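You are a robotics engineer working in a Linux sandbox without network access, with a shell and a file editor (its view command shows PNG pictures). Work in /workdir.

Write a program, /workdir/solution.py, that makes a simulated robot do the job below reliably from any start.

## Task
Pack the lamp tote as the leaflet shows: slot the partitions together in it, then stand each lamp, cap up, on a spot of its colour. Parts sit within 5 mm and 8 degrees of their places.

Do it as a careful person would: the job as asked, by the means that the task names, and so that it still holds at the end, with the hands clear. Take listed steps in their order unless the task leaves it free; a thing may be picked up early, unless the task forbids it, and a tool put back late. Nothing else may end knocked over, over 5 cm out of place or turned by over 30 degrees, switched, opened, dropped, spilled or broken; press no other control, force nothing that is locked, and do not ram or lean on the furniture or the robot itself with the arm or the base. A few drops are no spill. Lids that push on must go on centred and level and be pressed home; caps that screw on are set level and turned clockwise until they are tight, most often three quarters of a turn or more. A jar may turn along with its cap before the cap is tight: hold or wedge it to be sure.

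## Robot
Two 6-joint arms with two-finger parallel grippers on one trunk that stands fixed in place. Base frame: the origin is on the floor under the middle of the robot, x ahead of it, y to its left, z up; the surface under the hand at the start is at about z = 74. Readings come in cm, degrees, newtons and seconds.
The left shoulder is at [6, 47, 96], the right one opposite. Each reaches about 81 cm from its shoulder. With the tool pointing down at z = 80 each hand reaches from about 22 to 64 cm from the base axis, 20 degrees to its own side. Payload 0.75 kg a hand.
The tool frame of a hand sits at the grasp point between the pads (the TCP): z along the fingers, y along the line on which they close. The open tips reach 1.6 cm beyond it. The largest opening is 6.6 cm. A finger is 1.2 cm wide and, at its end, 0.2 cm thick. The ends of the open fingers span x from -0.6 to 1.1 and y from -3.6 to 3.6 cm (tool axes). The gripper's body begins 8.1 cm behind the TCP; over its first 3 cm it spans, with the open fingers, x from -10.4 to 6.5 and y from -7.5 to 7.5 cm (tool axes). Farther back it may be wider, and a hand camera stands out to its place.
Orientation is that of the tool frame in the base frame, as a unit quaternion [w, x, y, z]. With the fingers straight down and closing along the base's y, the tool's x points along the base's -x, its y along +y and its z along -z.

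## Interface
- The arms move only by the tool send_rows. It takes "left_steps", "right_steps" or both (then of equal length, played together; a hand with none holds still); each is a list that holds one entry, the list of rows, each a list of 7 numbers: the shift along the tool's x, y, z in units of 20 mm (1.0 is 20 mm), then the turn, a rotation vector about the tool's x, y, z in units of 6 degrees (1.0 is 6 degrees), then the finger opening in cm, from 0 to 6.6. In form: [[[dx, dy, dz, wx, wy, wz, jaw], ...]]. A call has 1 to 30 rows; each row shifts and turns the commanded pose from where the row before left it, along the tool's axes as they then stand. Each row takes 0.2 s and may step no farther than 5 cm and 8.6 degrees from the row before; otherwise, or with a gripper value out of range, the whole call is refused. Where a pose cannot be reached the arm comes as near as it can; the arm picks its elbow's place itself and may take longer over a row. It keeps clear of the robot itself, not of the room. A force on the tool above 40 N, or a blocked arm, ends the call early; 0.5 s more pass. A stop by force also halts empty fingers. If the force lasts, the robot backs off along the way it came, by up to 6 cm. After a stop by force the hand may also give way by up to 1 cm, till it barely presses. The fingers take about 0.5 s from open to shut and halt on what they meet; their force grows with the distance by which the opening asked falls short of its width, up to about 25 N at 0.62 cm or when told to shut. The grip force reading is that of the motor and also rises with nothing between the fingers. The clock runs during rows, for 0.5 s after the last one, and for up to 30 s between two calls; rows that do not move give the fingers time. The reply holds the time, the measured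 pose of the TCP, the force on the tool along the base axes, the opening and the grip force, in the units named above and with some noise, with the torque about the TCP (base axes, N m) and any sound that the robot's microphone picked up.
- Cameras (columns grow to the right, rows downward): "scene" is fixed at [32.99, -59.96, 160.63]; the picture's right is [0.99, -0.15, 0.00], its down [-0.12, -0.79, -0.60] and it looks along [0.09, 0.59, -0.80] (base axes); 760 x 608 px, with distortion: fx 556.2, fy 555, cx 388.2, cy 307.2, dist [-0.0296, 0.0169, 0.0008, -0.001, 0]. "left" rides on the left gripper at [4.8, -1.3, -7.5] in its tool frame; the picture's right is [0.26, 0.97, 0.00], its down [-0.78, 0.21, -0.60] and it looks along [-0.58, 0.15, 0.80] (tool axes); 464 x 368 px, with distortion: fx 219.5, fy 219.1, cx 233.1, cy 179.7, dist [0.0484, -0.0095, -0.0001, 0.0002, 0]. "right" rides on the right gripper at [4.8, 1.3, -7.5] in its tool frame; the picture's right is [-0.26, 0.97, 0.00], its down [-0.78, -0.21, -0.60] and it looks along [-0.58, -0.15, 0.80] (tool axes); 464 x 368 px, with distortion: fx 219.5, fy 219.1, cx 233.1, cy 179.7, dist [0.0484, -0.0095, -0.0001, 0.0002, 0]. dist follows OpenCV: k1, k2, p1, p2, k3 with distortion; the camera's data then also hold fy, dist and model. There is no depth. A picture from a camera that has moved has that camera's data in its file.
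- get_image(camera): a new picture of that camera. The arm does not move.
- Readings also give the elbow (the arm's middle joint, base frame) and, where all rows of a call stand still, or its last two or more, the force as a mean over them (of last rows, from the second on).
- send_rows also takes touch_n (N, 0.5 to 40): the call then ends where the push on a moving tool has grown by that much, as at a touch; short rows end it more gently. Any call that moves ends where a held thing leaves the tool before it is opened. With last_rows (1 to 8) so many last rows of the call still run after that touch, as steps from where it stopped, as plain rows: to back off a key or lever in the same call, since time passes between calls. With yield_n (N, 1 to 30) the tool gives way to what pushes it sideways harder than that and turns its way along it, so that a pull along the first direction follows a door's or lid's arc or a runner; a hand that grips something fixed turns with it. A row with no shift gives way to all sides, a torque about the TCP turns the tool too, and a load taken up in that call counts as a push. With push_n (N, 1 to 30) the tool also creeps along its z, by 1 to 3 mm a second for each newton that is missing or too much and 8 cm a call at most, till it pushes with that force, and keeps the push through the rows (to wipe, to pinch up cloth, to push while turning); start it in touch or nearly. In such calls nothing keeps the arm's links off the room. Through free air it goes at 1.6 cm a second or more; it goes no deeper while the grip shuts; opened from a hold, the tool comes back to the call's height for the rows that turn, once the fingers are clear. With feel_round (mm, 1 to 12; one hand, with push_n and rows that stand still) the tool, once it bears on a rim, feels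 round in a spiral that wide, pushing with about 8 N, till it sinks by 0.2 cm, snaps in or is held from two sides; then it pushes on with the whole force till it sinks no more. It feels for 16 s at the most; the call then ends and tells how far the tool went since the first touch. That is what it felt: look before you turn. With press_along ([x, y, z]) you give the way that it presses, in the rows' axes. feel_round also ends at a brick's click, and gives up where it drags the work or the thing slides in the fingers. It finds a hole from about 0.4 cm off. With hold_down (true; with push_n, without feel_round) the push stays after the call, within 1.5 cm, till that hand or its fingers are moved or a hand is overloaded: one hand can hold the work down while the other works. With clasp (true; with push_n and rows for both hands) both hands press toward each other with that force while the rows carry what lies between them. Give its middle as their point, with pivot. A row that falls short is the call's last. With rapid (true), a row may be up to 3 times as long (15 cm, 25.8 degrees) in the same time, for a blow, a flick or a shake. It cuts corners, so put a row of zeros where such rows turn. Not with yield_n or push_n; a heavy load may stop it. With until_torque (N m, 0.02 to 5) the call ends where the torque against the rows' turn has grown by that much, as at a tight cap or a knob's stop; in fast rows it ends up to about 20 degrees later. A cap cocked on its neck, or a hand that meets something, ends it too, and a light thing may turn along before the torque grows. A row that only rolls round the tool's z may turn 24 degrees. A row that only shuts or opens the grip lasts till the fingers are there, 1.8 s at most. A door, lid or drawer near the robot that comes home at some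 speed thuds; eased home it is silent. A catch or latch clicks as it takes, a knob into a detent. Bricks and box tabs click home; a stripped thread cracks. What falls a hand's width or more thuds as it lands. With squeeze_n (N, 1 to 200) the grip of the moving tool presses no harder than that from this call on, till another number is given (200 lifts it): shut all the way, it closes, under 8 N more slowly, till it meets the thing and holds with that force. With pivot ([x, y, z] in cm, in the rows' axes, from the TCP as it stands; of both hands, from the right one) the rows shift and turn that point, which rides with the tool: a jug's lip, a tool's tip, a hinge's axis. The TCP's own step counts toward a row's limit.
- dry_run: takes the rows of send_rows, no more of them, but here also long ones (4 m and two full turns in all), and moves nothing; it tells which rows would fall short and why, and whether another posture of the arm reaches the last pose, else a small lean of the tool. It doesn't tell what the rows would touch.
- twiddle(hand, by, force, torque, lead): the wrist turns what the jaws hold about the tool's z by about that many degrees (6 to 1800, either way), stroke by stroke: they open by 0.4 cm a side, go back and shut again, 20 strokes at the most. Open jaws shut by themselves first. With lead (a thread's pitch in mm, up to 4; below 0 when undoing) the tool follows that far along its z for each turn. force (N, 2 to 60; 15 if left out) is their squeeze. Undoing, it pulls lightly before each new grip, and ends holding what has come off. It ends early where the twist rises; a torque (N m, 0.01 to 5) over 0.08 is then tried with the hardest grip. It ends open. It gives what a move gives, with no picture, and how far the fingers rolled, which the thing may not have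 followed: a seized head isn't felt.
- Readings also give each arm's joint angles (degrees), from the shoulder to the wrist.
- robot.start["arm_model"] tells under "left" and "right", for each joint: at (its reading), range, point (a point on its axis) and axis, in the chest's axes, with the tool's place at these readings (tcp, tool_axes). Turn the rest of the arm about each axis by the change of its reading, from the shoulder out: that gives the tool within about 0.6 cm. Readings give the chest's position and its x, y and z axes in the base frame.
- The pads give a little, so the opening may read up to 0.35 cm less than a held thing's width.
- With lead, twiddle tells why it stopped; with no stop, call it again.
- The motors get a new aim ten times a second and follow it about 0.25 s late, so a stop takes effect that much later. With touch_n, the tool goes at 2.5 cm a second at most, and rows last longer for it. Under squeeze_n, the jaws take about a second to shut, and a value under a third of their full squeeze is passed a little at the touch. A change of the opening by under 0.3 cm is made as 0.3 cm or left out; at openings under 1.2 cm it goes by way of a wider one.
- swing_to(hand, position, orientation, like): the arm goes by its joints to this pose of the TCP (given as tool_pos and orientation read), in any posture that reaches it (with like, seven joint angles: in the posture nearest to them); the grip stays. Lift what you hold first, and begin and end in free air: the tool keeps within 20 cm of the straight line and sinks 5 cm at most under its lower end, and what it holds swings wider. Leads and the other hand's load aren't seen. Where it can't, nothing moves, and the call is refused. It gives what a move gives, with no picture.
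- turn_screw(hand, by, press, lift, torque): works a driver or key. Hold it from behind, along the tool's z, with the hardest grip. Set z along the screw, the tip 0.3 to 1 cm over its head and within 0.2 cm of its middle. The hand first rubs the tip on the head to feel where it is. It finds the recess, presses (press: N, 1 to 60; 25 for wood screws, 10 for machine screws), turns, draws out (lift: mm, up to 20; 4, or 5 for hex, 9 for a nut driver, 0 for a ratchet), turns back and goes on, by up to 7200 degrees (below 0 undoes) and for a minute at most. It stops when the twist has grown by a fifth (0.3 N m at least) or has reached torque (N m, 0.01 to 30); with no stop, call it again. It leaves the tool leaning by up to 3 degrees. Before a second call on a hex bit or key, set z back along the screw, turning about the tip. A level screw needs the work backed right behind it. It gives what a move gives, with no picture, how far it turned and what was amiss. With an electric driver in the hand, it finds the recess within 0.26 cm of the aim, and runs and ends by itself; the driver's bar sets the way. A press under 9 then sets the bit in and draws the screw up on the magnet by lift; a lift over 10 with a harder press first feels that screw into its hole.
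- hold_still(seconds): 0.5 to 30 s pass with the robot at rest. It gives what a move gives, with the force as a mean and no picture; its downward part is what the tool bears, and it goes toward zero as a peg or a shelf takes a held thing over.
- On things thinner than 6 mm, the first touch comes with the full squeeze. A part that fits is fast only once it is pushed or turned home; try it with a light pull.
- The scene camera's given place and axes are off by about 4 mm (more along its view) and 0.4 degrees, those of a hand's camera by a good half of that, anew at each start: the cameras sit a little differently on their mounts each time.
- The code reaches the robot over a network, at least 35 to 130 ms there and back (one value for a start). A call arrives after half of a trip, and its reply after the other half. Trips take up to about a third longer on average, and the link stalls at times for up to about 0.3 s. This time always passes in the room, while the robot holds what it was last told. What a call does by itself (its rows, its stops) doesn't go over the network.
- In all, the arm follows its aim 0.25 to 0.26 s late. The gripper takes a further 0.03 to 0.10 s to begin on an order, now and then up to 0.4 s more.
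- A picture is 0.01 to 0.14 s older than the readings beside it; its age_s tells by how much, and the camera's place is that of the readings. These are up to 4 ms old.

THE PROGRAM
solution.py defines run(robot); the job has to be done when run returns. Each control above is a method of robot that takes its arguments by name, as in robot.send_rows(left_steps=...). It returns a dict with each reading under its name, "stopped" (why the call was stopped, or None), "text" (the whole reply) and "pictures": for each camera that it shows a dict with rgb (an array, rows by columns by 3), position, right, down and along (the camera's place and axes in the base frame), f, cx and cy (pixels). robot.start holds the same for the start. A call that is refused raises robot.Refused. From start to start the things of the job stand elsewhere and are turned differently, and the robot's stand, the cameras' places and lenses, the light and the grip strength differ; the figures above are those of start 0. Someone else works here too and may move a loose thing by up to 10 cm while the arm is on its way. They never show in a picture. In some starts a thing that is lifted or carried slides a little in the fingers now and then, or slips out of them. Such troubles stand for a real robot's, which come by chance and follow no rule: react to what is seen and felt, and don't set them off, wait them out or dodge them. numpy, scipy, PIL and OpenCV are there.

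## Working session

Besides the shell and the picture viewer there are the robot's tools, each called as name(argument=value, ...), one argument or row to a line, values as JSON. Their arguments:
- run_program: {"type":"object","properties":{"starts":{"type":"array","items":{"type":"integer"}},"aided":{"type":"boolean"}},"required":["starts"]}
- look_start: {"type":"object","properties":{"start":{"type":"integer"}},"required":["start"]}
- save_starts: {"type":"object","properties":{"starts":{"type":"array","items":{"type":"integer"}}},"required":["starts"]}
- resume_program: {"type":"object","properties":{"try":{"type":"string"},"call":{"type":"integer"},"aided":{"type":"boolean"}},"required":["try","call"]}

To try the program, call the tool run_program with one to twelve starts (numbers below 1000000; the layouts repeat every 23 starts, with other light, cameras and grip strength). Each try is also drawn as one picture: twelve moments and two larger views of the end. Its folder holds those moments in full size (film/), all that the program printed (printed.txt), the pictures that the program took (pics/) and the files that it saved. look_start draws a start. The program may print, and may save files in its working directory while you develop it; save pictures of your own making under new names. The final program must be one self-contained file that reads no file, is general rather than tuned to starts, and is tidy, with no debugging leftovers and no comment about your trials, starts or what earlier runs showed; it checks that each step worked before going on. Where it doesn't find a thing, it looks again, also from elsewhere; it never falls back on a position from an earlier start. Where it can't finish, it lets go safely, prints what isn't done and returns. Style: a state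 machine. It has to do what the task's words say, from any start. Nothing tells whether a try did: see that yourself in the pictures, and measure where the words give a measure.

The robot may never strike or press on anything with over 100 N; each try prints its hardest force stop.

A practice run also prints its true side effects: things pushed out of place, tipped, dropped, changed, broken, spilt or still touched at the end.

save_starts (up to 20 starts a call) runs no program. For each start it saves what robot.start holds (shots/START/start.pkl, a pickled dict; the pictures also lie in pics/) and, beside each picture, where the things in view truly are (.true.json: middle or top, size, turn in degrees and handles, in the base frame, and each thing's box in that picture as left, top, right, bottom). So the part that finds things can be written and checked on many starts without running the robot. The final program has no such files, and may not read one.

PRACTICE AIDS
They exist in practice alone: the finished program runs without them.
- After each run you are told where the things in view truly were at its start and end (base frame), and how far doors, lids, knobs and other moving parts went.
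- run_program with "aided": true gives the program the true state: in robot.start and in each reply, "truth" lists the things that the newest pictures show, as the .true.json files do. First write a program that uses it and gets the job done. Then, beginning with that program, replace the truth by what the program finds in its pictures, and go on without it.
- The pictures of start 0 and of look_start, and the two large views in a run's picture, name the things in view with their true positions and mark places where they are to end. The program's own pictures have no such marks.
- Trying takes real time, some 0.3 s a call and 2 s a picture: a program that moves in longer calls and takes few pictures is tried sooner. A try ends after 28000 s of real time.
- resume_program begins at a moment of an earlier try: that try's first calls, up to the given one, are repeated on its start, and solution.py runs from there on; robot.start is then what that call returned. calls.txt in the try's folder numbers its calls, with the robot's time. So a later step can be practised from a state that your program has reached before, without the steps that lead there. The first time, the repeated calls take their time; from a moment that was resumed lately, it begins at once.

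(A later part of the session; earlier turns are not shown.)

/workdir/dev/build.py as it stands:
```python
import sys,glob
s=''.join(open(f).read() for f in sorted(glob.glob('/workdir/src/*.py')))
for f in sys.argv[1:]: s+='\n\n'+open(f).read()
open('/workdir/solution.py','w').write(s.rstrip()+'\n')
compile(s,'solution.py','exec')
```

run_program(
  starts=[13,15,17,2,4,7],
  aided=true,
)

```text
start 13: the program ran to its end; ended at 935 s after 371 calls; force stops 0; side effects: none; picture: runs/020_start13/film.png
truly, at the start (base frame, cm): grey lamp tote middle [37.4, -7.8, 76.7], turned -86.0 degrees; long partition middle [53.8, -8.6, 77.3], turned -82.0 degrees; short partition middle [42.7, -28.4, 77.3], turned -20.0 degrees; short partition middle [41.4, -32.2, 77.3], turned -20.0 degrees; short partition middle [40.0, -36.0, 77.3], turned -20.0 degrees; short partition middle [38.6, -39.7, 77.3], turned -20.0 degrees; red reflector lamp middle [42.2, 17.3, 77.8], turned -128.0 degrees; red reflector lamp middle [24.4, -17.1, 77.8], turned -111.0 degrees; yellow reflector lamp middle [34.4, 30.1, 77.8], turned -114.0 degrees; yellow reflector lamp middle [22.4, -0.6, 77.8], turned -88.0 degrees; green reflector lamp middle [40.6, -49.0, 77.8], turned -112.0 degrees; green reflector lamp middle [53.7, 12.0, 77.8], turned -65.0 degrees; blue reflector lamp middle [25.2, 7.3, 77.8], turned -151.0 degrees; blue reflector lamp middle [28.4, -33.6, 77.8], turned -90.0 degrees; white reflector lamp middle [62.0, 23.6, 77.8], turned -32.0 degrees; white reflector lamp middle [25.4, 17.3, 77.8], turned -66.0 degrees
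truly, at the end (base frame, cm): grey lamp tote middle [37.4, -7.8, 76.7], turned -86.0 degrees; long partition middle [53.8, -8.6, 77.3], turned -82.0 degrees; short partition middle [42.7, -28.4, 77.3], turned -20.0 degrees; short partition middle [41.4, -32.2, 77.3], turned -20.0 degrees; short partition middle [40.0, -36.0, 77.3], turned -20.0 degrees; short partition middle [38.6, -39.7, 77.3], turned -20.0 degrees; red reflector lamp middle [39.5, 3.7, 78.2], turned -124.0 degrees; red reflector lamp middle [33.7, -30.7, 76.3], turned 59.0 degrees; yellow reflector lamp middle [34.4, 30.1, 77.8], turned -114.0 degrees; yellow reflector lamp middle [35.0, 18.8, 77.8], turned -99.0 degrees; green reflector lamp middle [40.6, -49.0, 77.8], turned -112.0 degrees; green reflector lamp middle [53.7, 12.0, 77.8], turned -65.0 degrees; blue reflector lamp middle [26.1, 16.4, 77.8], turned -151.0 degrees; blue reflector lamp middle [25.5, -12.3, 77.8], turned -65.0 degrees; white reflector lamp middle [35.3, -19.3, 78.2], turned 5.0 degrees; white reflector lamp middle [41.1, -19.2, 78.2], turned 18.0 degrees
Trouble in carry: TEST DROP white lamp
Trouble in carry: TEST DROP white lamp
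Trouble in set_down: the left arm was stopped: stopped in row 11 (left hand): the held thing left the tool; the commanded pose is now the measured one
Trouble in fetch: the white lamp is not seen in its place
Trouble in carry: TEST DROP red lamp
Trouble in carry: TEST DROP red lamp
Trouble in choose: no grip is found for the red lamp
Trouble in choose: no grip is found for the red lamp
Trouble in choose: no grip is found for the red lamp
Trouble in choose: no grip is found for the red lamp
Not done: long partition, short partition, short partition, short partition, short partition, red lamp, yellow lamp, yellow lamp, green lamp, green lamp, blue lamp, blue lamp
calls 371 pics 110 clock 934.7 cpu 68

start 15: the program ran to its end; ended at 1240 s after 492 calls; force stops 0; side effects: none; picture: runs/020_start15/film.png
truly, at the start (base frame, cm): grey lamp tote middle [43.3, -0.9, 76.7], turned -86.0 degrees; long partition middle [56.5, 2.0, 77.3], turned -90.0 degrees; short partition middle [49.5, -25.0, 77.3], turned -13.0 degrees; short partition middle [48.6, -28.9, 77.3], turned -13.0 degrees; short partition middle [47.7, -32.8, 77.3], turned -13.0 degrees; short partition middle [46.8, -36.7, 77.3], turned -13.0 degrees; red reflector lamp middle [47.6, 21.5, 77.8], turned 166.0 degrees; red reflector lamp middle [29.9, -9.6, 77.8], turned 12.0 degrees; yellow reflector lamp middle [29.1, 12.2, 77.8], turned -130.0 degrees; yellow reflector lamp middle [38.9, 34.8, 77.8], turned -28.0 degrees; green reflector lamp middle [56.3, -16.6, 77.8], turned 94.0 degrees; green reflector lamp middle [55.7, 27.6, 77.8], turned -63.0 degrees; blue reflector lamp middle [56.5, 42.2, 77.8], turned 144.0 degrees; blue reflector lamp middle [29.1, -21.1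, 77.8], turned 62.0 degrees; white reflector lamp middle [35.5, 24.4, 77.8], turned 83.0 degrees; white reflector lamp middle [42.7, 44.6, 77.8], turned 60.0 degrees
truly, at the end (base frame, cm): grey lamp tote middle [43.3, -0.9, 76.7], turned -86.0 degrees; long partition middle [56.5, 2.0, 77.3], turned -90.0 degrees; short partition middle [49.5, -25.0, 77.3], turned -13.0 degrees; short partition middle [48.6, -28.9, 77.3], turned -13.0 degrees; short partition middle [47.7, -32.8, 77.3], turned -13.0 degrees; short partition middle [46.8, -36.7, 77.3], turned -13.0 degrees; red reflector lamp middle [39.6, 10.4, 78.2], turned -12.0 degrees; red reflector lamp middle [45.5, 10.5, 78.2], turned -116.0 degrees; yellow reflector lamp middle [29.1, 12.2, 77.8], turned -130.0 degrees; yellow reflector lamp middle [38.9, 34.8, 77.8], turned -28.0 degrees; green reflector lamp middle [56.3, -16.6, 77.8], turned 94.0 degrees; green reflector lamp middle [55.8, 27.6, 77.8], turned -63.0 degrees; blue reflector lamp middle [46.6, -6.3, 78.2], turned -107.0 degrees; blue reflector lamp middle [40.9, -6.7, 78.2], turned 64.0 degrees; white reflector lamp middle [41.1, -12.5, 78.2], turned 35.0 degrees; white reflector lamp middle [47.0, -12.0, 78.2], turned 48.0 degrees
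Trouble in carry: TEST DROP red lamp
Trouble in fetch: the left arm was stopped: stopped in row 13 (left hand): the held thing left the tool; the commanded pose is now the measured one
Trouble in carry: TEST DROP red lamp
Trouble in carry: TEST DROP white lamp
Trouble in carry: TEST DROP white lamp
Trouble in carry: TEST DROP blue lamp
Trouble in carry: TEST DROP blue lamp
Not done: long partition, short partition, short partition, short partition, short partition, yellow lamp, yellow lamp, green lamp, green lamp
calls 492 pics 162 clock 1240.2 cpu 109

start 17: the program ran to its end; ended at 1132 s after 449 calls; force stops 0; side effects: none; picture: runs/020_start17/film.png
truly, at the start (base frame, cm): grey lamp tote middle [34.5, 1.8, 76.7], turned -89.0 degrees; long partition middle [50.3, -5.9, 77.3], turned -90.0 degrees; short partition middle [39.7, -23.0, 77.3], turned 4.0 degrees; short partition middle [39.9, -27.0, 77.3], turned 4.0 degrees; short partition middle [40.2, -31.0, 77.3], turned 4.0 degrees; short partition middle [40.4, -35.0, 77.3], turned 4.0 degrees; red reflector lamp middle [66.0, 28.0, 77.8], turned 138.0 degrees; red reflector lamp middle [25.9, -18.8, 77.8], turned 14.0 degrees; yellow reflector lamp middle [26.9, 22.4, 77.8], turned 23.0 degrees; yellow reflector lamp middle [28.3, 33.9, 77.8], turned -40.0 degrees; green reflector lamp middle [29.3, -30.5, 77.8], turned -94.0 degrees; green reflector lamp middle [51.4, 36.3, 77.8], turned 11.0 degrees; blue reflector lamp middle [42.4, 39.8, 77.8], turned 114.0 degrees; blue reflector lamp middle [23.4, 4.8, 77.8], turned 30.0 degrees; white reflector lamp middle [38.5, 30.9, 77.8], turned -17.0 degrees; white reflector lamp middle [51.2, 22.4, 77.8], turned 77.0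 degrees
truly, at the end (base frame, cm): grey lamp tote middle [34.5, 1.8, 76.7], turned -89.0 degrees; long partition middle [50.3, -5.9, 77.3], turned -90.0 degrees; short partition middle [39.7, -23.0, 77.3], turned 4.0 degrees; short partition middle [39.9, -27.0, 77.3], turned 4.0 degrees; short partition middle [40.5, -31.0, 77.3], turned 4.0 degrees; short partition middle [40.4, -35.0, 77.3], turned 4.0 degrees; red reflector lamp middle [31.7, 13.1, 78.2], turned 22.0 degrees; red reflector lamp middle [37.3, 13.0, 78.2], turned 47.0 degrees; yellow reflector lamp middle [26.9, 22.4, 77.8], turned 23.0 degrees; green reflector lamp middle [31.6, 1.8, 78.2], turned -83.0 degrees; green reflector lamp middle [37.3, 1.8, 78.2], turned -19.0 degrees; blue reflector lamp middle [42.3, 40.2, 77.8], turned 114.0 degrees; blue reflector lamp middle [23.4, 4.8, 77.8], turned 30.0 degrees; white reflector lamp middle [37.5, -9.5, 78.2], turned 91.0 degrees; white reflector lamp middle [31.9, -9.9, 78.2], turned 31.0 degrees; wide partition holder middle [40.0, -29.0, 75.1], turned 4.0 degrees
Trouble in carry: TEST DROP green lamp
Trouble in carry: TEST DROP green lamp
Trouble in fetch: the green lamp is not seen in its place
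Trouble in carry: TEST DROP white lamp
Trouble in carry: TEST DROP white lamp
Trouble in carry: TEST DROP red lamp
Trouble in carry: TEST DROP red lamp
Not done: long partition, short partition, short partition, short partition, short partition, yellow lamp, yellow lamp, blue lamp, blue lamp
calls 449 pics 148 clock 1131.9 cpu 73

start 2: the program ran to its end; ended at 591 s after 228 calls; force stops 0; side effects: lt white2 on the floor; picture: runs/020_start2/film.png
truly, at the start (base frame, cm): grey lamp tote middle [41.4, -3.5, 76.7], turned -101.0 degrees; long partition middle [59.0, -4.7, 77.3], turned -89.0 degrees; short partition middle [52.7, -25.9, 77.3], turned -6.0 degrees; short partition middle [52.3, -29.9, 77.3], turned -6.0 degrees; short partition middle [51.9, -33.9, 77.3], turned -6.0 degrees; short partition middle [51.5, -37.9, 77.3], turned -6.0 degrees; red reflector lamp middle [49.4, 20.3, 77.8], turned -169.0 degrees; red reflector lamp middle [41.2, -34.8, 77.8], turned -80.0 degrees; yellow reflector lamp middle [58.7, 36.6, 77.8], turned -12.0 degrees; yellow reflector lamp middle [30.1, 35.0, 77.8], turned 28.0 degrees; green reflector lamp middle [33.2, -33.1, 77.8], turned 80.0 degrees; green reflector lamp middle [39.8, 25.8, 77.8], turned -99.0 degrees; blue reflector lamp middle [34.4, 17.1, 77.8], turned 157.0 degrees; blue reflector lamp middle [28.7, -24.7, 77.8], turned 70.0 degrees; white reflector lamp middle [60.2, 25.5, 77.8], turned -120.0 degrees; white reflector lamp middle [28.2, 1.8, 77.8], turned 83.0 degrees
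truly, at the end (base frame, cm): grey lamp tote middle [41.4, -3.5, 76.7], turned -101.0 degrees; long partition middle [59.0, -4.7, 77.3], turned -89.0 degrees; short partition middle [52.7, -25.9, 77.3], turned -6.0 degrees; short partition middle [52.3, -29.9, 77.3], turned -6.0 degrees; short partition middle [51.9, -33.9, 77.3], turned -6.0 degrees; short partition middle [51.5, -37.9, 77.3], turned -6.0 degrees; red reflector lamp middle [49.4, 20.3, 77.8], turned -169.0 degrees; red reflector lamp middle [41.2, -34.8, 77.8], turned -80.0 degrees; yellow reflector lamp middle [58.7, 36.6, 77.8], turned -12.0 degrees; yellow reflector lamp middle [30.1, 35.0, 77.8], turned 28.0 degrees; green reflector lamp middle [33.2, -33.1, 77.8], turned 80.0 degrees; green reflector lamp middle [39.8, 25.8, 77.8], turned -99.0 degrees; blue reflector lamp middle [34.4, 17.1, 77.8], turned 157.0 degrees; white reflector lamp middle [36.5, -14.1, 78.2], turned 150.0 degrees; wide partition holder middle [52.1, -31.9, 75.1], turned -6.0 degrees
Trouble in carry: TEST DROP white lamp
Trouble in carry: TEST DROP white lamp
Trouble in search: not found: white lamp
Trouble in search: not found: white lamp
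Not done: long partition, short partition, short partition, short partition, short partition, red lamp, red lamp, yellow lamp, yellow lamp, green lamp, green lamp, blue lamp, blue lamp, white lamp
calls 228 pics 88 clock 590.8 cpu 53

start 4: the program ran to its end; ended at 1129 s after 457 calls; force stops 0; side effects: none; picture: runs/020_start4/film.png
truly, at the start (base frame, cm): grey lamp tote middle [38.5, -8.8, 76.7], turned -88.0 degrees; long partition middle [53.4, -4.7, 77.3], turned -88.0 degrees; short partition middle [49.5, -29.6, 77.3], turned -34.0 degrees; short partition middle [47.3, -32.9, 77.3], turned -34.0 degrees; short partition middle [45.0, -36.2, 77.3], turned -34.0 degrees; short partition middle [42.8, -39.5, 77.3], turned -34.0 degrees; red reflector lamp middle [48.3, 28.3, 77.8], turned 139.0 degrees; red reflector lamp middle [28.4, -52.5, 77.8], turned -165.0 degrees; yellow reflector lamp middle [37.2, 20.2, 77.8], turned 86.0 degrees; yellow reflector lamp middle [24.7, -1.8, 77.8], turned -26.0 degrees; green reflector lamp middle [24.4, -20.3, 77.8], turned 163.0 degrees; green reflector lamp middle [38.3, 11.6, 77.8], turned 1.0 degrees; blue reflector lamp middle [23.4, 14.1, 77.8], turned 49.0 degrees; blue reflector lamp middle [25.0, -41.9, 77.8], turned -103.0 degrees; white reflector lamp middle [50.7, 19.0, 77.8], turned 133.0 degrees; white reflector lamp middle [26.1, -11.9, 77.8], turned 167.0 degrees
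truly, at the end (base frame, cm): grey lamp tote middle [38.5, -8.8, 76.7], turned -88.0 degrees; long partition middle [53.4, -4.7, 77.3], turned -88.0 degrees; short partition middle [49.5, -29.6, 77.3], turned -34.0 degrees; short partition middle [47.3, -32.9, 77.3], turned -34.0 degrees; short partition middle [45.0, -36.2, 77.3], turned -34.0 degrees; short partition middle [42.8, -39.5, 77.3], turned -34.0 degrees; red reflector lamp middle [47.9, 29.6, 77.8], turned 141.0 degrees; red reflector lamp middle [28.4, -52.5, 77.8], turned -165.0 degrees; yellow reflector lamp middle [37.2, 20.2, 77.8], turned 86.0 degrees; yellow reflector lamp middle [24.7, -1.8, 77.8], turned -26.0 degrees; green reflector lamp middle [41.3, -8.7, 78.2], turned 150.0 degrees; green reflector lamp middle [35.7, -8.9, 78.2], turned -11.0 degrees; blue reflector lamp middle [41.5, -14.3, 78.2], turned -73.0 degrees; blue reflector lamp middle [35.9, -14.5, 78.2], turned -71.0 degrees; white reflector lamp middle [41.6, -20.2, 78.2], turned 75.0 degrees; white reflector lamp middle [36.1, -20.1, 78.2], turned 154.0 degrees
Trouble in carry: TEST DROP white lamp
Trouble in carry: TEST DROP white lamp
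Trouble in carry: TEST DROP blue lamp
Trouble in carry: TEST DROP blue lamp
Trouble in carry: TEST DROP green lamp
Trouble in carry: TEST DROP green lamp
Not done: long partition, short partition, short partition, short partition, short partition, red lamp, red lamp, yellow lamp, yellow lamp
calls 457 pics 149 clock 1129.3 cpu 66

start 7: the program ran to its end; ended at 923 s after 369 calls; force stops 0; side effects: lt blue1 on the floor; picture: runs/020_start7/film.png
truly, at the start (base frame, cm): grey lamp tote middle [45.6, 2.3, 76.7], turned -81.0 degrees; long partition middle [59.5, 7.3, 77.3], turned -87.0 degrees; short partition middle [56.0, -24.1, 77.3], turned -28.0 degrees; short partition middle [54.2, -27.7, 77.3], turned -28.0 degrees; short partition middle [52.3, -31.2, 77.3], turned -28.0 degrees; short partition middle [50.4, -34.7, 77.3], turned -28.0 degrees; red reflector lamp middle [43.8, 23.7, 77.8], turned 119.0 degrees; red reflector lamp middle [31.5, -3.3, 77.8], turned 159.0 degrees; yellow reflector lamp middle [54.2, 29.1, 77.8], turned 108.0 degrees; yellow reflector lamp middle [34.5, 24.1, 77.8], turned 81.0 degrees; green reflector lamp middle [40.7, -17.4, 77.8], turned -2.0 degrees; green reflector lamp middle [59.8, 41.7, 77.8], turned 68.0 degrees; blue reflector lamp middle [37.5, 38.7, 77.8], turned -157.0 degrees; blue reflector lamp middle [38.1, -27.9, 77.8], turned 64.0 degrees; white reflector lamp middle [51.2, 39.6, 77.8], turned 62.0 degrees; white reflector lamp middle [31.3, 7.6, 77.8], turned 56.0 degrees
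truly, at the end (base frame, cm): grey lamp tote middle [45.6, 2.3, 76.7], turned -81.0 degrees; long partition middle [59.5, 7.3, 77.3], turned -87.0 degrees; short partition middle [54.2, -27.7, 77.3], turned -28.0 degrees; short partition middle [52.3, -31.2, 77.3], turned -28.0 degrees; short partition middle [50.4, -34.7, 77.3], turned -28.0 degrees; red reflector lamp middle [46.6, 13.7, 78.2], turned 22.0 degrees; red reflector lamp middle [41.1, 12.8, 78.2], turned -125.0 degrees; yellow reflector lamp middle [54.2, 29.1, 77.8], turned 108.0 degrees; yellow reflector lamp middle [34.5, 24.1, 77.8], turned 81.0 degrees; green reflector lamp middle [40.7, -17.4, 77.8], turned -2.0 degrees; green reflector lamp middle [59.8, 41.7, 77.8], turned 68.0 degrees; blue reflector lamp middle [43.7, -3.7, 78.2], turned 72.0 degrees; white reflector lamp middle [51.2, 39.6, 77.8], turned 62.0 degrees; white reflector lamp middle [30.4, 11.4, 77.8], turned 67.0 degrees; wide partition holder middle [53.2, -29.4, 75.1], turned -28.0 degrees
Trouble in carry: TEST DROP red lamp
Trouble in carry: TEST DROP red lamp
Trouble in carry: TEST DROP blue lamp
Trouble in carry: TEST DROP blue lamp
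Trouble in search: not found: blue lamp
Trouble in search: not found: blue lamp
Not done: long partition, short partition, short partition, short partition, short partition, yellow lamp, yellow lamp, green lamp, green lamp, blue lamp, white lamp, white lamp
calls 369 pics 135 clock 923.2 cpu 88
```

```bash
cd /workdir; grep -n "Trouble\|add_lamp\|^[A-Z]" runs/020_start13/log.txt | cut -c1-220 | tail -60; grep -n -B12 -A3 "not seen" runs/020_start17/log.txt | cut -c1-220
```

```text
116:FETCH t=440 call=157 cpu=31 white lamp [33.36 14.78 76.7 ] left x -0.4 z 6.4 tilt 75 flip 0 lean 0 cost 1.48 goal [11.4   2.85]
125:CARRY t=460 call=166 cpu=31
126:SET_DOWN t=460 call=166 cpu=32
128:>>> Trouble in set_down: the left arm was stopped: stopped in row 11 (left hand): the held thing left the tool; the commanded pose is now the measured one
129:RECOVER t=463 call=167 cpu=32
131:SEARCH t=470 call=172 cpu=32
137:   v[54, 55, 56] add_lamp white lamp 3 True est-true [-0.13 -0.08  0.01] dyaw 0.0 tilt 100.5/101
138:CHOOSE t=491 call=180 cpu=35
139:FETCH t=491 call=180 cpu=35 white lamp [27.59 16.86 76.71] left x -0.4 z 6.4 tilt 75 flip 0 lean 0 cost 1.70 goal [11.4   2.85]
148:CARRY t=512 call=188 cpu=36
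149:SET_DOWN t=512 call=188 cpu=36
157:CHOOSE t=535 call=196 cpu=37
158:FETCH t=535 call=196 cpu=37 white lamp [25.12 16.46 74.  ] right x 0.0 z 6.2 tilt 30 flip 0 lean 0 cost 0.08 goal [11.4   2.85]
161:>>> Trouble in fetch: the white lamp is not seen in its place
162:RECOVER t=552 call=201 cpu=37
163:CHOOSE t=558 call=205 cpu=37
164:FETCH t=558 call=205 cpu=37 white lamp [30.33 14.17 74.  ] right x 0.0 z 6.2 tilt 20 flip 0 lean 0 cost 0.39 goal [11.4   2.85]
173:CARRY t=576 call=215 cpu=38
174:INSERT t=576 call=215 cpu=38 right x -0.1 z 6.0 tilt 19 flip 0 lean 0 cost 0.26
188:CHOOSE t=606 call=230 cpu=39
189:FETCH t=606 call=230 cpu=39 red lamp [ 24.21 -17.21  74.  ] right x 0.0 z 6.2 tilt 0 flip 0 lean 0 cost 0.00 goal [-11.4   -2.85]
199:>>> Trouble in carry: TEST DROP red lamp
200:RECOVER t=638 call=242 cpu=40
201:SEARCH t=644 call=246 cpu=40
207:   v[76, 77, 78] add_lamp red lamp 3 True est-true [-0.29 -0.    0.03] dyaw 0.0 tilt 99.8/101
208:CHOOSE t=664 call=255 cpu=44
209:FETCH t=664 call=255 cpu=44 red lamp [42.21 17.32 73.99] left x 0.0 z 6.2 tilt 0 flip 0 lean 0 cost 0.00 goal [-11.4    2.85]
218:CARRY t=686 call=264 cpu=45
219:INSERT t=686 call=264 cpu=45 left x 0.0 z 6.2 tilt 0 flip 0 lean 0 cost 0.00
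233:CHOOSE t=715 call=280 cpu=46
234:FETCH t=715 call=280 cpu=49 red lamp [ 26.37 -26.56  76.69] right x -0.4 z 6.4 tilt 75 flip 1 lean 0 cost 8.25 goal [-11.4   -2.85]
244:>>> Trouble in carry: TEST DROP red lamp
245:RECOVER t=752 call=292 cpu=50
246:SEARCH t=758 call=296 cpu=50
252:   v[92, 93, 94] add_lamp red lamp 2 True est-true [-0.3  -0.11  0.06] dyaw 0.0 tilt 93.1/94
253:CHOOSE t=777 call=304 cpu=53
254:FETCH t=777 call=304 cpu=55 blue lamp [ 28.15 -33.71  74.  ] right x 0.0 z 6.2 tilt 0 flip 0 lean 0 cost 0.03 goal None
263:CARRY t=800 call=313 cpu=55
264:SET_DOWN t=800 call=313 cpu=55
272:CHOOSE t=823 call=321 cpu=56
273:FETCH t=823 call=321 cpu=58 blue lamp [24.93  7.3  74.  ] left x 0.0 z 6.2 tilt 0 flip 0 lean 0 cost 0.00 goal None
282:CARRY t=846 call=330 cpu=59
283:SET_DOWN t=846 call=330 cpu=59
291:CHOOSE t=861 call=337 cpu=59
292:FETCH t=861 call=337 cpu=61 yellow lamp [22.3  -0.59 74.  ] left x 0.0 z 6.2 tilt 0 flip 0 lean 0 cost 0.07 goal None
301:CARRY t=879 call=345 cpu=62
302:SET_DOWN t=879 call=345 cpu=62
310:CHOOSE t=896 call=352 cpu=63
311:>>> Trouble in choose: no grip is found for the red lamp
312:RECOVER t=896 call=352 cpu=64
313:CHOOSE t=903 call=356 cpu=64
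314:>>> Trouble in choose: no grip is found for the red lamp
315:RECOVER t=903 call=356 cpu=65
316:CHOOSE t=911 call=360 cpu=65
317:>>> Trouble in choose: no grip is found for the red lamp
318:RECOVER t=911 call=360 cpu=67
319:CHOOSE t=918 call=364 cpu=67
320:>>> Trouble in choose: no grip is found for the red lamp
321:RECOVER t=918 call=364 cpu=68
322:FINISH t=926 call=368 cpu=68
109-SET_DOWN t=373 call=139 cpu=33
110-   v49 right tote True 133/137 [ 0.01  0.01 -0.01  0.03 -0.03 -0.  ] jumps 0 est-true [0.06 0.12 0.  ] dyaw -0.0 tilt 0.0/0
111-   v49 confirms ['blue l', 'wide h'] missing []
112-   v[49] load False 22/24 slid [0. 0. 0. 0. 0. 0.] w 2.46 est-true [0.23 0.05 0.15] dyaw 0.0 tilt 101.0/103
113-   lower True off [ 0.17  0.14  0.06 -0.21  0.07 -0.03] F [-0.8, 1.0, 15.7]
114-   grip right (3.36,) width 3.35 force 0.1
115-   v50 right tote True 176/186 [ 0.04 -0.01 -0.01 -0.01 -0.    0.  ] jumps 0 est-true [0.06 0.12 0.  ] dyaw -0.1 tilt 0.0/0
116-   v50 confirms ['blue l', 'wide h', 'red la'] missing []
117-CHOOSE t=393 call=146 cpu=34
118-FETCH t=393 call=146 cpu=35 green lamp [ 25.27 -26.04  76.7 ] right x -0.4 z 6.4 tilt 75 flip 0 lean 0 cost 4.86 goal [ 0.   -2.85]
119-   v51 right tote None 0/0
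120-   v51 confirms ['wide h'] missing []
121:>>> Trouble in fetch: the green lamp is not seen in its place
122-RECOVER t=403 call=149 cpu=35
123-SEARCH t=410 call=153 cpu=35
124-   v52 right tote None 32/44
```

View /workdir/runs/020_start13/film.png

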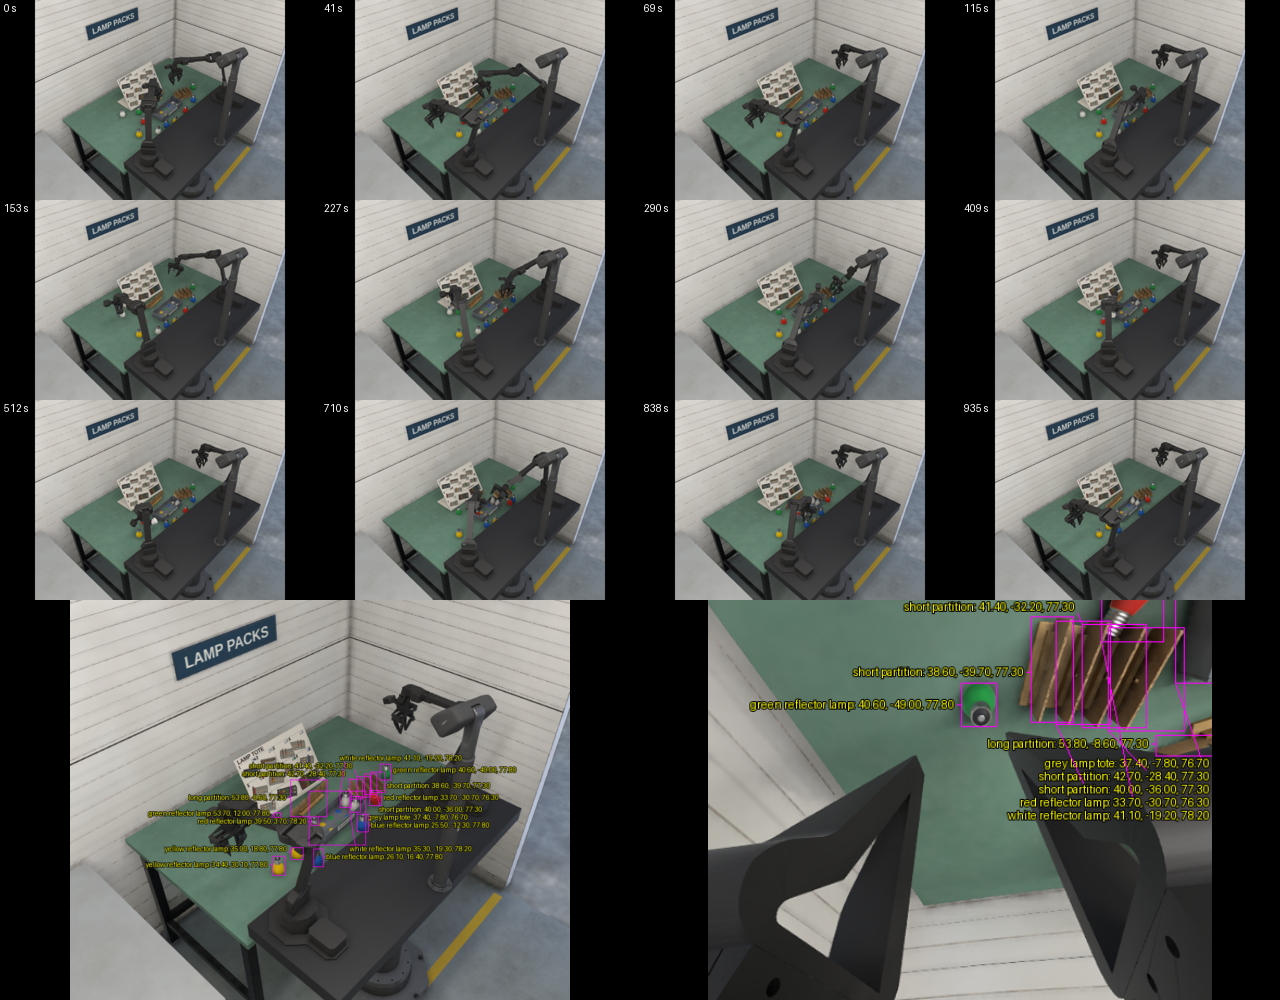

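```bash
cd /workdir && python dev/build.py dev/dbg.py
```

```text
(no output)
```

run_program(
  starts=[41,45,48,49,50,51,53,56],
  aided=true,
)

```text
start 41: the program ran to its end; ended at 1058 s after 484 calls; force stops 0; side effects: none; picture: runs/021_start41/film.png
truly, at the start (base frame, cm): grey lamp tote middle [37.7, -4.3, 76.7], turned -86.0 degrees; long partition middle [49.3, -11.9, 77.3], turned -92.0 degrees; short partition middle [47.2, -32.2, 77.3], turned -5.0 degrees; short partition middle [46.8, -36.2, 77.3], turned -5.0 degrees; short partition middle [46.4, -40.2, 77.3], turned -5.0 degrees; short partition middle [46.1, -44.2, 77.3], turned -5.0 degrees; red reflector lamp middle [58.1, 11.2, 77.8], turned -122.0 degrees; red reflector lamp middle [32.5, -30.5, 77.8], turned -29.0 degrees; yellow reflector lamp middle [22.7, -9.5, 77.8], turned 164.0 degrees; yellow reflector lamp middle [27.9, 24.6, 77.8], turned -53.0 degrees; green reflector lamp middle [29.3, -43.7, 77.8], turned -99.0 degrees; green reflector lamp middle [40.3, 18.2, 77.8], turned 99.0 degrees; blue reflector lamp middle [60.3, 22.8, 77.8], turned 72.0 degrees; blue reflector lamp middle [22.7, -17.9, 77.8], turned 113.0 degrees; white reflector lamp middle [41.3, 29.0, 77.8], turned 153.0 degrees; white reflector lamp middle [23.6, 13.8, 77.8], turned -133.0 degrees
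truly, at the end (base frame, cm): grey lamp tote middle [38.1, -4.2, 76.7], turned -86.0 degrees; long partition middle [38.1, -4.1, 76.9], turned -86.0 degrees; short partition middle [37.5, 4.3, 76.9], turned 3.0 degrees; short partition middle [38.3, -7.0, 76.9], turned 5.0 degrees; short partition middle [38.6, -12.7, 76.9], turned 3.0 degrees; short partition middle [37.9, -1.3, 76.9], turned 4.0 degrees; red reflector lamp middle [40.2, 7.2, 78.2], turned 138.0 degrees; red reflector lamp middle [34.6, 7.0, 78.2], turned -70.0 degrees; yellow reflector lamp middle [35.0, 1.3, 78.2], turned 167.0 degrees; yellow reflector lamp middle [40.6, 1.6, 78.2], turned -52.0 degrees; green reflector lamp middle [41.1, -4.0, 78.2], turned -64.0 degrees; green reflector lamp middle [35.3, -4.5, 78.2], turned 103.0 degrees; blue reflector lamp middle [35.7, -10.1, 78.2], turned 62.0 degrees; blue reflector lamp middle [41.4, -9.7, 78.2], turned -153.0 degrees; white reflector lamp middle [41.8, -15.4, 78.2], turned 56.0 degrees; white reflector lamp middle [36.0, -15.7, 78.2], turned -99.0 degrees
The tote is packed.
calls 484 pics 177 clock 1057.9 cpu 39

start 45: the program ran to its end; ended at 1207 s after 543 calls; force stops 0; side effects: none; picture: runs/021_start45/film.png
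truly, at the start (base frame, cm): grey lamp tote middle [47.7, -5.8, 76.7], turned -90.0 degrees; long partition middle [62.5, -1.3, 77.3], turned -72.0 degrees; short partition middle [48.1, -36.2, 77.3], turned 32.0 degrees; short partition middle [50.2, -39.6, 77.3], turned 32.0 degrees; short partition middle [52.3, -43.0, 77.3], turned 32.0 degrees; short partition middle [54.4, -46.4, 77.3], turned 32.0 degrees; red reflector lamp middle [48.4, 34.1, 77.8], turned -175.0 degrees; red reflector lamp middle [38.6, -25.7, 77.8], turned -126.0 degrees; yellow reflector lamp middle [50.5, 25.6, 77.8], turned -27.0 degrees; yellow reflector lamp middle [35.8, 1.6, 77.8], turned 4.0 degrees; green reflector lamp middle [64.1, -19.8, 77.8], turned 89.0 degrees; green reflector lamp middle [38.8, 19.8, 77.8], turned -54.0 degrees; blue reflector lamp middle [53.4, 16.0, 77.8], turned -93.0 degrees; blue reflector lamp middle [36.0, -17.6, 77.8], turned 77.0 degrees; white reflector lamp middle [61.7, 29.9, 77.8], turned 84.0 degrees; white reflector lamp middle [32.0, -9.6, 77.8], turned 73.0 degrees
truly, at the end (base frame, cm): grey lamp tote middle [48.4, -11.4, 76.7], turned -90.0 degrees; long partition middle [48.5, -11.4, 76.9], turned -90.0 degrees; short partition middle [48.4, -8.6, 76.9], turned 0.0 degrees; short partition middle [48.5, -2.8, 76.9], turned -1.0 degrees; short partition middle [48.4, -20.0, 76.9], turned -1.0 degrees; short partition middle [48.4, -14.2, 76.9], turned 0.0 degrees; red reflector lamp middle [51.4, 0.0, 78.2], turned -160.0 degrees; red reflector lamp middle [45.8, 0.0, 78.2], turned -95.0 degrees; yellow reflector lamp middle [45.7, -5.6, 78.2], turned -9.0 degrees; yellow reflector lamp middle [51.4, -5.7, 78.2], turned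 -11.0 degrees; green reflector lamp middle [51.5, -11.4, 78.2], turned 104.0 degrees; green reflector lamp middle [45.6, -11.4, 78.2], turned 8.0 degrees; blue reflector lamp middle [51.4, -17.0, 78.2], turned -153.0 degrees; blue reflector lamp middle [45.7, -17.0, 78.2], turned 77.0 degrees; white reflector lamp middle [51.2, -22.8, 78.2], turned -65.0 degrees; white reflector lamp middle [45.5, -22.8, 78.2], turned -32.0 degrees
Trouble in calibrate: the views of the tote do not agree
The tote is packed.
calls 543 pics 193 clock 1207.3 cpu 46

start 48: the program ran to its end; ended at 1116 s after 505 calls; force stops 0; side effects: none; picture: runs/021_start48/film.png
truly, at the start (base frame, cm): grey lamp tote middle [41.4, -3.5, 76.7], turned -101.0 degrees; long partition middle [59.0, -4.7, 77.3], turned -89.0 degrees; short partition middle [52.7, -25.9, 77.3], turned -6.0 degrees; short partition middle [52.3, -29.9, 77.3], turned -6.0 degrees; short partition middle [51.9, -33.9, 77.3], turned -6.0 degrees; short partition middle [51.5, -37.9, 77.3], turned -6.0 degrees; red reflector lamp middle [49.4, 20.3, 77.8], turned -169.0 degrees; red reflector lamp middle [41.2, -34.8, 77.8], turned -80.0 degrees; yellow reflector lamp middle [58.7, 36.6, 77.8], turned -12.0 degrees; yellow reflector lamp middle [30.1, 35.0, 77.8], turned 28.0 degrees; green reflector lamp middle [33.2, -33.1, 77.8], turned 80.0 degrees; green reflector lamp middle [39.8, 25.8, 77.8], turned -99.0 degrees; blue reflector lamp middle [34.4, 17.0, 77.8], turned 157.0 degrees; blue reflector lamp middle [28.7, -24.7, 77.8], turned 70.0 degrees; white reflector lamp middle [60.2, 25.4, 77.8], turned -120.0 degrees; white reflector lamp middle [28.2, 1.8, 77.8], turned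 83.0 degrees
truly, at the end (base frame, cm): grey lamp tote middle [41.6, -2.9, 76.7], turned -101.0 degrees; long partition middle [41.7, -2.9, 76.9], turned -101.0 degrees; short partition middle [43.3, 5.5, 76.9], turned 169.0 degrees; short partition middle [40.0, -11.3, 76.9], turned -11.0 degrees; short partition middle [41.1, -5.7, 76.9], turned -11.0 degrees; short partition middle [42.2, -0.1, 76.9], turned -11.0 degrees; red reflector lamp middle [46.7, 7.6, 78.2], turned 167.0 degrees; red reflector lamp middle [41.1, 8.8, 78.2], turned -106.0 degrees; yellow reflector lamp middle [45.6, 2.1, 78.2], turned -51.0 degrees; yellow reflector lamp middle [40.1, 3.2, 78.2], turned 3.0 degrees; green reflector lamp middle [44.7, -3.4, 78.2], turned 41.0 degrees; green reflector lamp middle [38.9, -2.3, 78.2], turned -155.0 degrees; blue reflector lamp middle [38.0, -7.9, 78.2], turned 86.0 degrees; blue reflector lamp middle [43.6, -9.0, 78.2], turned 149.0 degrees; white reflector lamp middle [36.8, -13.6, 78.2], turned 155.0 degrees; white reflector lamp middle [42.5, -14.7, 78.2], turned 57.0 degrees
Trouble in insert: the long partition does not go in
The tote is packed.
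calls 505 pics 182 clock 1116.2 cpu 42

start 49: the program ran to its end; ended at 1121 s after 515 calls; force stops 0; side effects: none; picture: runs/021_start49/film.png
truly, at the start (base frame, cm): grey lamp tote middle [47.5, -1.1, 76.7], turned -96.0 degrees; long partition middle [62.5, 1.1, 77.3], turned -78.0 degrees; short partition middle [47.0, -21.1, 77.3], turned 14.0 degrees; short partition middle [48.0, -25.0, 77.3], turned 14.0 degrees; short partition middle [48.9, -28.9, 77.3], turned 14.0 degrees; short partition middle [49.9, -32.8, 77.3], turned 14.0 degrees; red reflector lamp middle [33.9, 9.6, 77.8], turned 141.0 degrees; red reflector lamp middle [64.6, -20.6, 77.8], turned 151.0 degrees; yellow reflector lamp middle [48.3, 37.0, 77.8], turned 132.0 degrees; yellow reflector lamp middle [51.1, 22.4, 77.8], turned -83.0 degrees; green reflector lamp middle [50.4, -42.0, 77.8], turned 151.0 degrees; green reflector lamp middle [36.3, 34.5, 77.8], turned 81.0 degrees; blue reflector lamp middle [59.0, 37.4, 77.8], turned -96.0 degrees; blue reflector lamp middle [33.6, -13.4, 77.8], turned 114.0 degrees; white reflector lamp middle [60.2, 27.4, 77.8], turned -95.0 degrees; white reflector lamp middle [41.8, 18.9, 77.8], turned 92.0 degrees
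truly, at the end (base frame, cm): grey lamp tote middle [47.7, -1.2, 76.7], turned -96.0 degrees; long partition middle [47.6, -1.2, 76.9], turned -96.0 degrees; short partition middle [48.0, 1.6, 76.9], turned -6.0 degrees; short partition middle [47.4, -4.0, 76.9], turned -6.0 degrees; short partition middle [46.7, -9.7, 76.9], turned -5.0 degrees; short partition middle [48.5, 7.3, 76.9], turned -5.0 degrees; red reflector lamp middle [51.8, 9.9, 78.2], turned 150.0 degrees; red reflector lamp middle [46.1, 10.6, 78.2], turned 130.0 degrees; yellow reflector lamp middle [45.4, 4.9, 78.2], turned 95.0 degrees; yellow reflector lamp middle [51.2, 3.9, 78.2], turned -134.0 degrees; green reflector lamp middle [50.7, -1.4, 78.2], turned 130.0 degrees; green reflector lamp middle [44.9, -1.0, 78.2], turned 105.0 degrees; blue reflector lamp middle [44.2, -6.7, 78.2], turned -131.0 degrees; blue reflector lamp middle [50.0, -7.1, 78.2], turned 75.0 degrees; white reflector lamp middle [43.7, -12.1, 78.2], turned 168.0 degrees; white reflector lamp middle [49.5, -12.7, 78.2], turned 56.0 degrees
Trouble in insert: the short partition does not go in
Trouble in fetch: the blue lamp is not seen in its place
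The tote is packed.
calls 515 pics 190 clock 1121.4 cpu 42

start 50: the program ran to its end; ended at 1027 s after 480 calls; force stops 0; side effects: none; picture: runs/021_start50/film.png
truly, at the start (base frame, cm): grey lamp tote middle [38.5, -8.8, 76.7], turned -88.0 degrees; long partition middle [53.4, -4.7, 77.3], turned -88.0 degrees; short partition middle [49.5, -29.6, 77.3], turned -34.0 degrees; short partition middle [47.3, -32.9, 77.3], turned -34.0 degrees; short partition middle [45.0, -36.2, 77.3], turned -34.0 degrees; short partition middle [42.8, -39.5, 77.3], turned -34.0 degrees; red reflector lamp middle [48.3, 28.3, 77.8], turned 139.0 degrees; red reflector lamp middle [28.4, -52.5, 77.8], turned -165.0 degrees; yellow reflector lamp middle [37.2, 20.2, 77.8], turned 86.0 degrees; yellow reflector lamp middle [24.7, -1.8, 77.8], turned -26.0 degrees; green reflector lamp middle [24.4, -20.3, 77.8], turned 163.0 degrees; green reflector lamp middle [38.3, 11.6, 77.8], turned 1.0 degrees; blue reflector lamp middle [23.4, 14.1, 77.8], turned 49.0 degrees; blue reflector lamp middle [25.0, -41.9, 77.8], turned -103.0 degrees; white reflector lamp middle [50.7, 19.0, 77.8], turned 133.0 degrees; white reflector lamp middle [26.1, -11.9, 77.8], turned 167.0 degrees
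truly, at the end (base frame, cm): grey lamp tote middle [38.4, -8.8, 76.7], turned -88.0 degrees; long partition middle [38.5, -8.7, 76.9], turned -88.0 degrees; short partition middle [38.6, -11.6, 76.9], turned 2.0 degrees; short partition middle [38.7, -17.3, 76.9], turned 2.0 degrees; short partition middle [38.4, -5.9, 76.9], turned 2.0 degrees; short partition middle [38.2, -0.2, 76.9], turned 1.0 degrees; red reflector lamp middle [41.0, 2.6, 78.2], turned 111.0 degrees; red reflector lamp middle [35.4, 2.8, 78.2], turned -103.0 degrees; yellow reflector lamp middle [35.5, -3.2, 78.2], turned 57.0 degrees; yellow reflector lamp middle [41.1, -3.0, 78.2], turned -55.0 degrees; green reflector lamp middle [41.4, -8.6, 78.2], turned 150.0 degrees; green reflector lamp middle [35.5, -8.8, 78.2], turned 48.0 degrees; blue reflector lamp middle [35.9, -14.6, 78.2], turned -99.0 degrees; blue reflector lamp middle [41.4, -14.5, 78.2], turned -161.0 degrees; white reflector lamp middle [41.8, -20.0, 78.2], turned 75.0 degrees; wide partition holder middle [45.9, -34.8, 75.1], turned -35.0 degrees
The tote is packed.
calls 480 pics 176 clock 1026.8 cpu 36

start 51: the program ran to its end; ended at 1032 s after 477 calls; force stops 0; side effects: none; picture: runs/021_start51/film.png
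truly, at the start (base frame, cm): grey lamp tote middle [37.9, -11.0, 76.7], turned -93.0 degrees; long partition middle [52.0, -12.4, 77.3], turned -77.0 degrees; short partition middle [45.0, -30.0, 77.3], turned 0.0 degrees; short partition middle [45.0, -34.0, 77.3], turned 0.0 degrees; short partition middle [45.0, -38.0, 77.3], turned 0.0 degrees; short partition middle [45.0, -42.0, 77.3], turned 0.0 degrees; red reflector lamp middle [58.8, 25.9, 77.8], turned 15.0 degrees; red reflector lamp middle [59.0, -35.6, 77.8], turned 98.0 degrees; yellow reflector lamp middle [40.0, 25.6, 77.8], turned -130.0 degrees; yellow reflector lamp middle [36.1, 33.6, 77.8], turned 83.0 degrees; green reflector lamp middle [24.2, -20.7, 77.8], turned -162.0 degrees; green reflector lamp middle [50.6, 18.5, 77.8], turned -27.0 degrees; blue reflector lamp middle [22.9, 7.1, 77.8], turned 165.0 degrees; blue reflector lamp middle [25.6, -42.4, 77.8], turned 117.0 degrees; white reflector lamp middle [23.3, 22.6, 77.8], turned 76.0 degrees; white reflector lamp middle [24.6, -1.3, 77.8], turned -86.0 degrees
truly, at the end (base frame, cm): grey lamp tote middle [37.9, -10.9, 76.7], turned -93.0 degrees; long partition middle [37.9, -10.8, 76.9], turned -93.0 degrees; short partition middle [37.8, -13.7, 76.9], turned -3.0 degrees; short partition middle [37.4, -19.4, 76.9], turned -4.0 degrees; short partition middle [38.0, -8.0, 76.9], turned -3.0 degrees; short partition middle [38.4, -2.3, 76.9], turned -3.0 degrees; red reflector lamp middle [41.5, 0.2, 78.2], turned -18.0 degrees; red reflector lamp middle [35.8, 1.0, 78.2], turned 124.0 degrees; yellow reflector lamp middle [35.5, -5.1, 78.2], turned -118.0 degrees; yellow reflector lamp middle [41.1, -5.4, 78.2], turned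 -10.0 degrees; green reflector lamp middle [40.8, -10.9, 78.2], turned -165.0 degrees; green reflector lamp middle [35.2, -10.8, 78.2], turned -75.0 degrees; blue reflector lamp middle [34.8, -16.2, 78.2], turned 177.0 degrees; blue reflector lamp middle [40.5, -16.6, 78.2], turned 144.0 degrees; white reflector lamp middle [40.4, -22.3, 78.2], turned 107.0 degrees; white reflector lamp middle [34.2, -21.9, 78.2], turned -13.0 degrees
The tote is packed.
calls 477 pics 173 clock 1031.5 cpu 39

start 53: the program ran to its end; ended at 1096 s after 500 calls; force stops 0; side effects: none; picture: runs/021_start53/film.png
truly, at the start (base frame, cm): grey lamp tote middle [45.6, 2.3, 76.7], turned -81.0 degrees; long partition middle [59.5, 7.3, 77.3], turned -87.0 degrees; short partition middle [56.0, -24.1, 77.3], turned -28.0 degrees; short partition middle [54.2, -27.6, 77.3], turned -28.0 degrees; short partition middle [52.3, -31.2, 77.3], turned -28.0 degrees; short partition middle [50.4, -34.7, 77.3], turned -28.0 degrees; red reflector lamp middle [43.8, 23.7, 77.8], turned 119.0 degrees; red reflector lamp middle [31.5, -3.3, 77.8], turned 159.0 degrees; yellow reflector lamp middle [54.2, 29.1, 77.8], turned 108.0 degrees; yellow reflector lamp middle [34.5, 24.1, 77.8], turned 81.0 degrees; green reflector lamp middle [40.7, -17.4, 77.8], turned -2.0 degrees; green reflector lamp middle [59.7, 41.7, 77.8], turned 68.0 degrees; blue reflector lamp middle [37.5, 38.7, 77.8], turned -157.0 degrees; blue reflector lamp middle [38.1, -27.9, 77.8], turned 64.0 degrees; white reflector lamp middle [51.1, 39.6, 77.8], turned 62.0 degrees; white reflector lamp middle [31.3, 7.6, 77.8], turned 56.0 degrees
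truly, at the end (base frame, cm): grey lamp tote middle [46.0, 1.9, 76.7], turned -81.0 degrees; long partition middle [46.1, 1.9, 76.9], turned -81.0 degrees; short partition middle [45.6, 4.8, 76.9], turned 8.0 degrees; short partition middle [44.7, 10.3, 76.9], turned -171.0 degrees; short partition middle [46.5, -0.9, 76.9], turned 10.0 degrees; short partition middle [47.3, -6.6, 76.9], turned 8.0 degrees; red reflector lamp middle [41.5, 12.9, 78.2], turned 112.0 degrees; red reflector lamp middle [47.3, 13.5, 78.2], turned -176.0 degrees; yellow reflector lamp middle [47.9, 8.0, 78.2], turned 86.0 degrees; yellow reflector lamp middle [42.3, 7.1, 78.2], turned 105.0 degrees; green reflector lamp middle [43.3, 1.5, 78.2], turned 6.0 degrees; green reflector lamp middle [49.0, 2.4, 78.2], turned 33.0 degrees; blue reflector lamp middle [44.1, -4.3, 78.2], turned -118.0 degrees; blue reflector lamp middle [49.8, -3.1, 78.2], turned 131.0 degrees; white reflector lamp middle [45.0, -9.9, 78.2], turned 71.0 degrees; white reflector lamp middle [50.9, -8.8, 78.2], turned 48.0 degrees
Trouble in insert: the tote is not seen in its place
The tote is packed.
calls 500 pics 184 clock 1096.1 cpu 47

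start 56: the program ran to its end; ended at 1132 s after 517 calls; force stops 0; side effects: none; picture: runs/021_start56/film.png
truly, at the start (base frame, cm): grey lamp tote middle [38.9, -10.4, 76.7], turned -91.0 degrees; long partition middle [53.8, -2.5, 77.3], turned -88.0 degrees; short partition middle [59.8, -30.3, 77.3], turned -16.0 degrees; short partition middle [58.7, -34.1, 77.3], turned -16.0 degrees; short partition middle [57.6, -38.0, 77.3], turned -16.0 degrees; short partition middle [56.5, -41.8, 77.3], turned -16.0 degrees; red reflector lamp middle [27.7, 21.5, 77.8], turned 172.0 degrees; red reflector lamp middle [33.1, -42.1, 77.8], turned -49.0 degrees; yellow reflector lamp middle [58.7, 20.9, 77.8], turned 43.0 degrees; yellow reflector lamp middle [38.9, 23.5, 77.8], turned 120.0 degrees; green reflector lamp middle [40.4, -32.8, 77.8], turned 58.0 degrees; green reflector lamp middle [64.5, 9.3, 77.8], turned 54.0 degrees; blue reflector lamp middle [48.2, 13.4, 77.8], turned -117.0 degrees; blue reflector lamp middle [27.5, -20.4, 77.8], turned 70.0 degrees; white reflector lamp middle [48.1, 31.6, 77.8], turned -174.0 degrees; white reflector lamp middle [35.0, 11.2, 77.8], turned -38.0 degrees
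truly, at the end (base frame, cm): grey lamp tote middle [39.1, -10.5, 76.7], turned -91.0 degrees; long partition middle [39.2, -10.4, 76.9], turned -91.0 degrees; short partition middle [39.0, -19.1, 76.9], turned -1.0 degrees; short partition middle [39.1, -13.4, 76.9], turned -1.0 degrees; short partition middle [39.3, -1.9, 76.9], turned -2.0 degrees; short partition middle [39.2, -7.7, 76.9], turned -1.0 degrees; red reflector lamp middle [36.6, 0.9, 78.2], turned 171.0 degrees; red reflector lamp middle [42.2, 0.9, 78.2], turned -79.0 degrees; yellow reflector lamp middle [42.2, -4.9, 78.2], turned 28.0 degrees; yellow reflector lamp middle [36.5, -4.7, 78.2], turned 135.0 degrees; green reflector lamp middle [42.1, -10.4, 78.2], turned 73.0 degrees; green reflector lamp middle [36.4, -10.6, 78.2], turned 24.0 degrees; blue reflector lamp middle [36.1, -16.3, 78.2], turned -88.0 degrees; blue reflector lamp middle [41.9, -16.3, 78.2], turned 149.0 degrees; white reflector lamp middle [41.9, -22.1, 78.2], turned 20.0 degrees; white reflector lamp middle [36.1, -21.7, 78.2], turned -144.0 degrees
The tote is packed.
calls 517 pics 185 clock 1132.0 cpu 42
```

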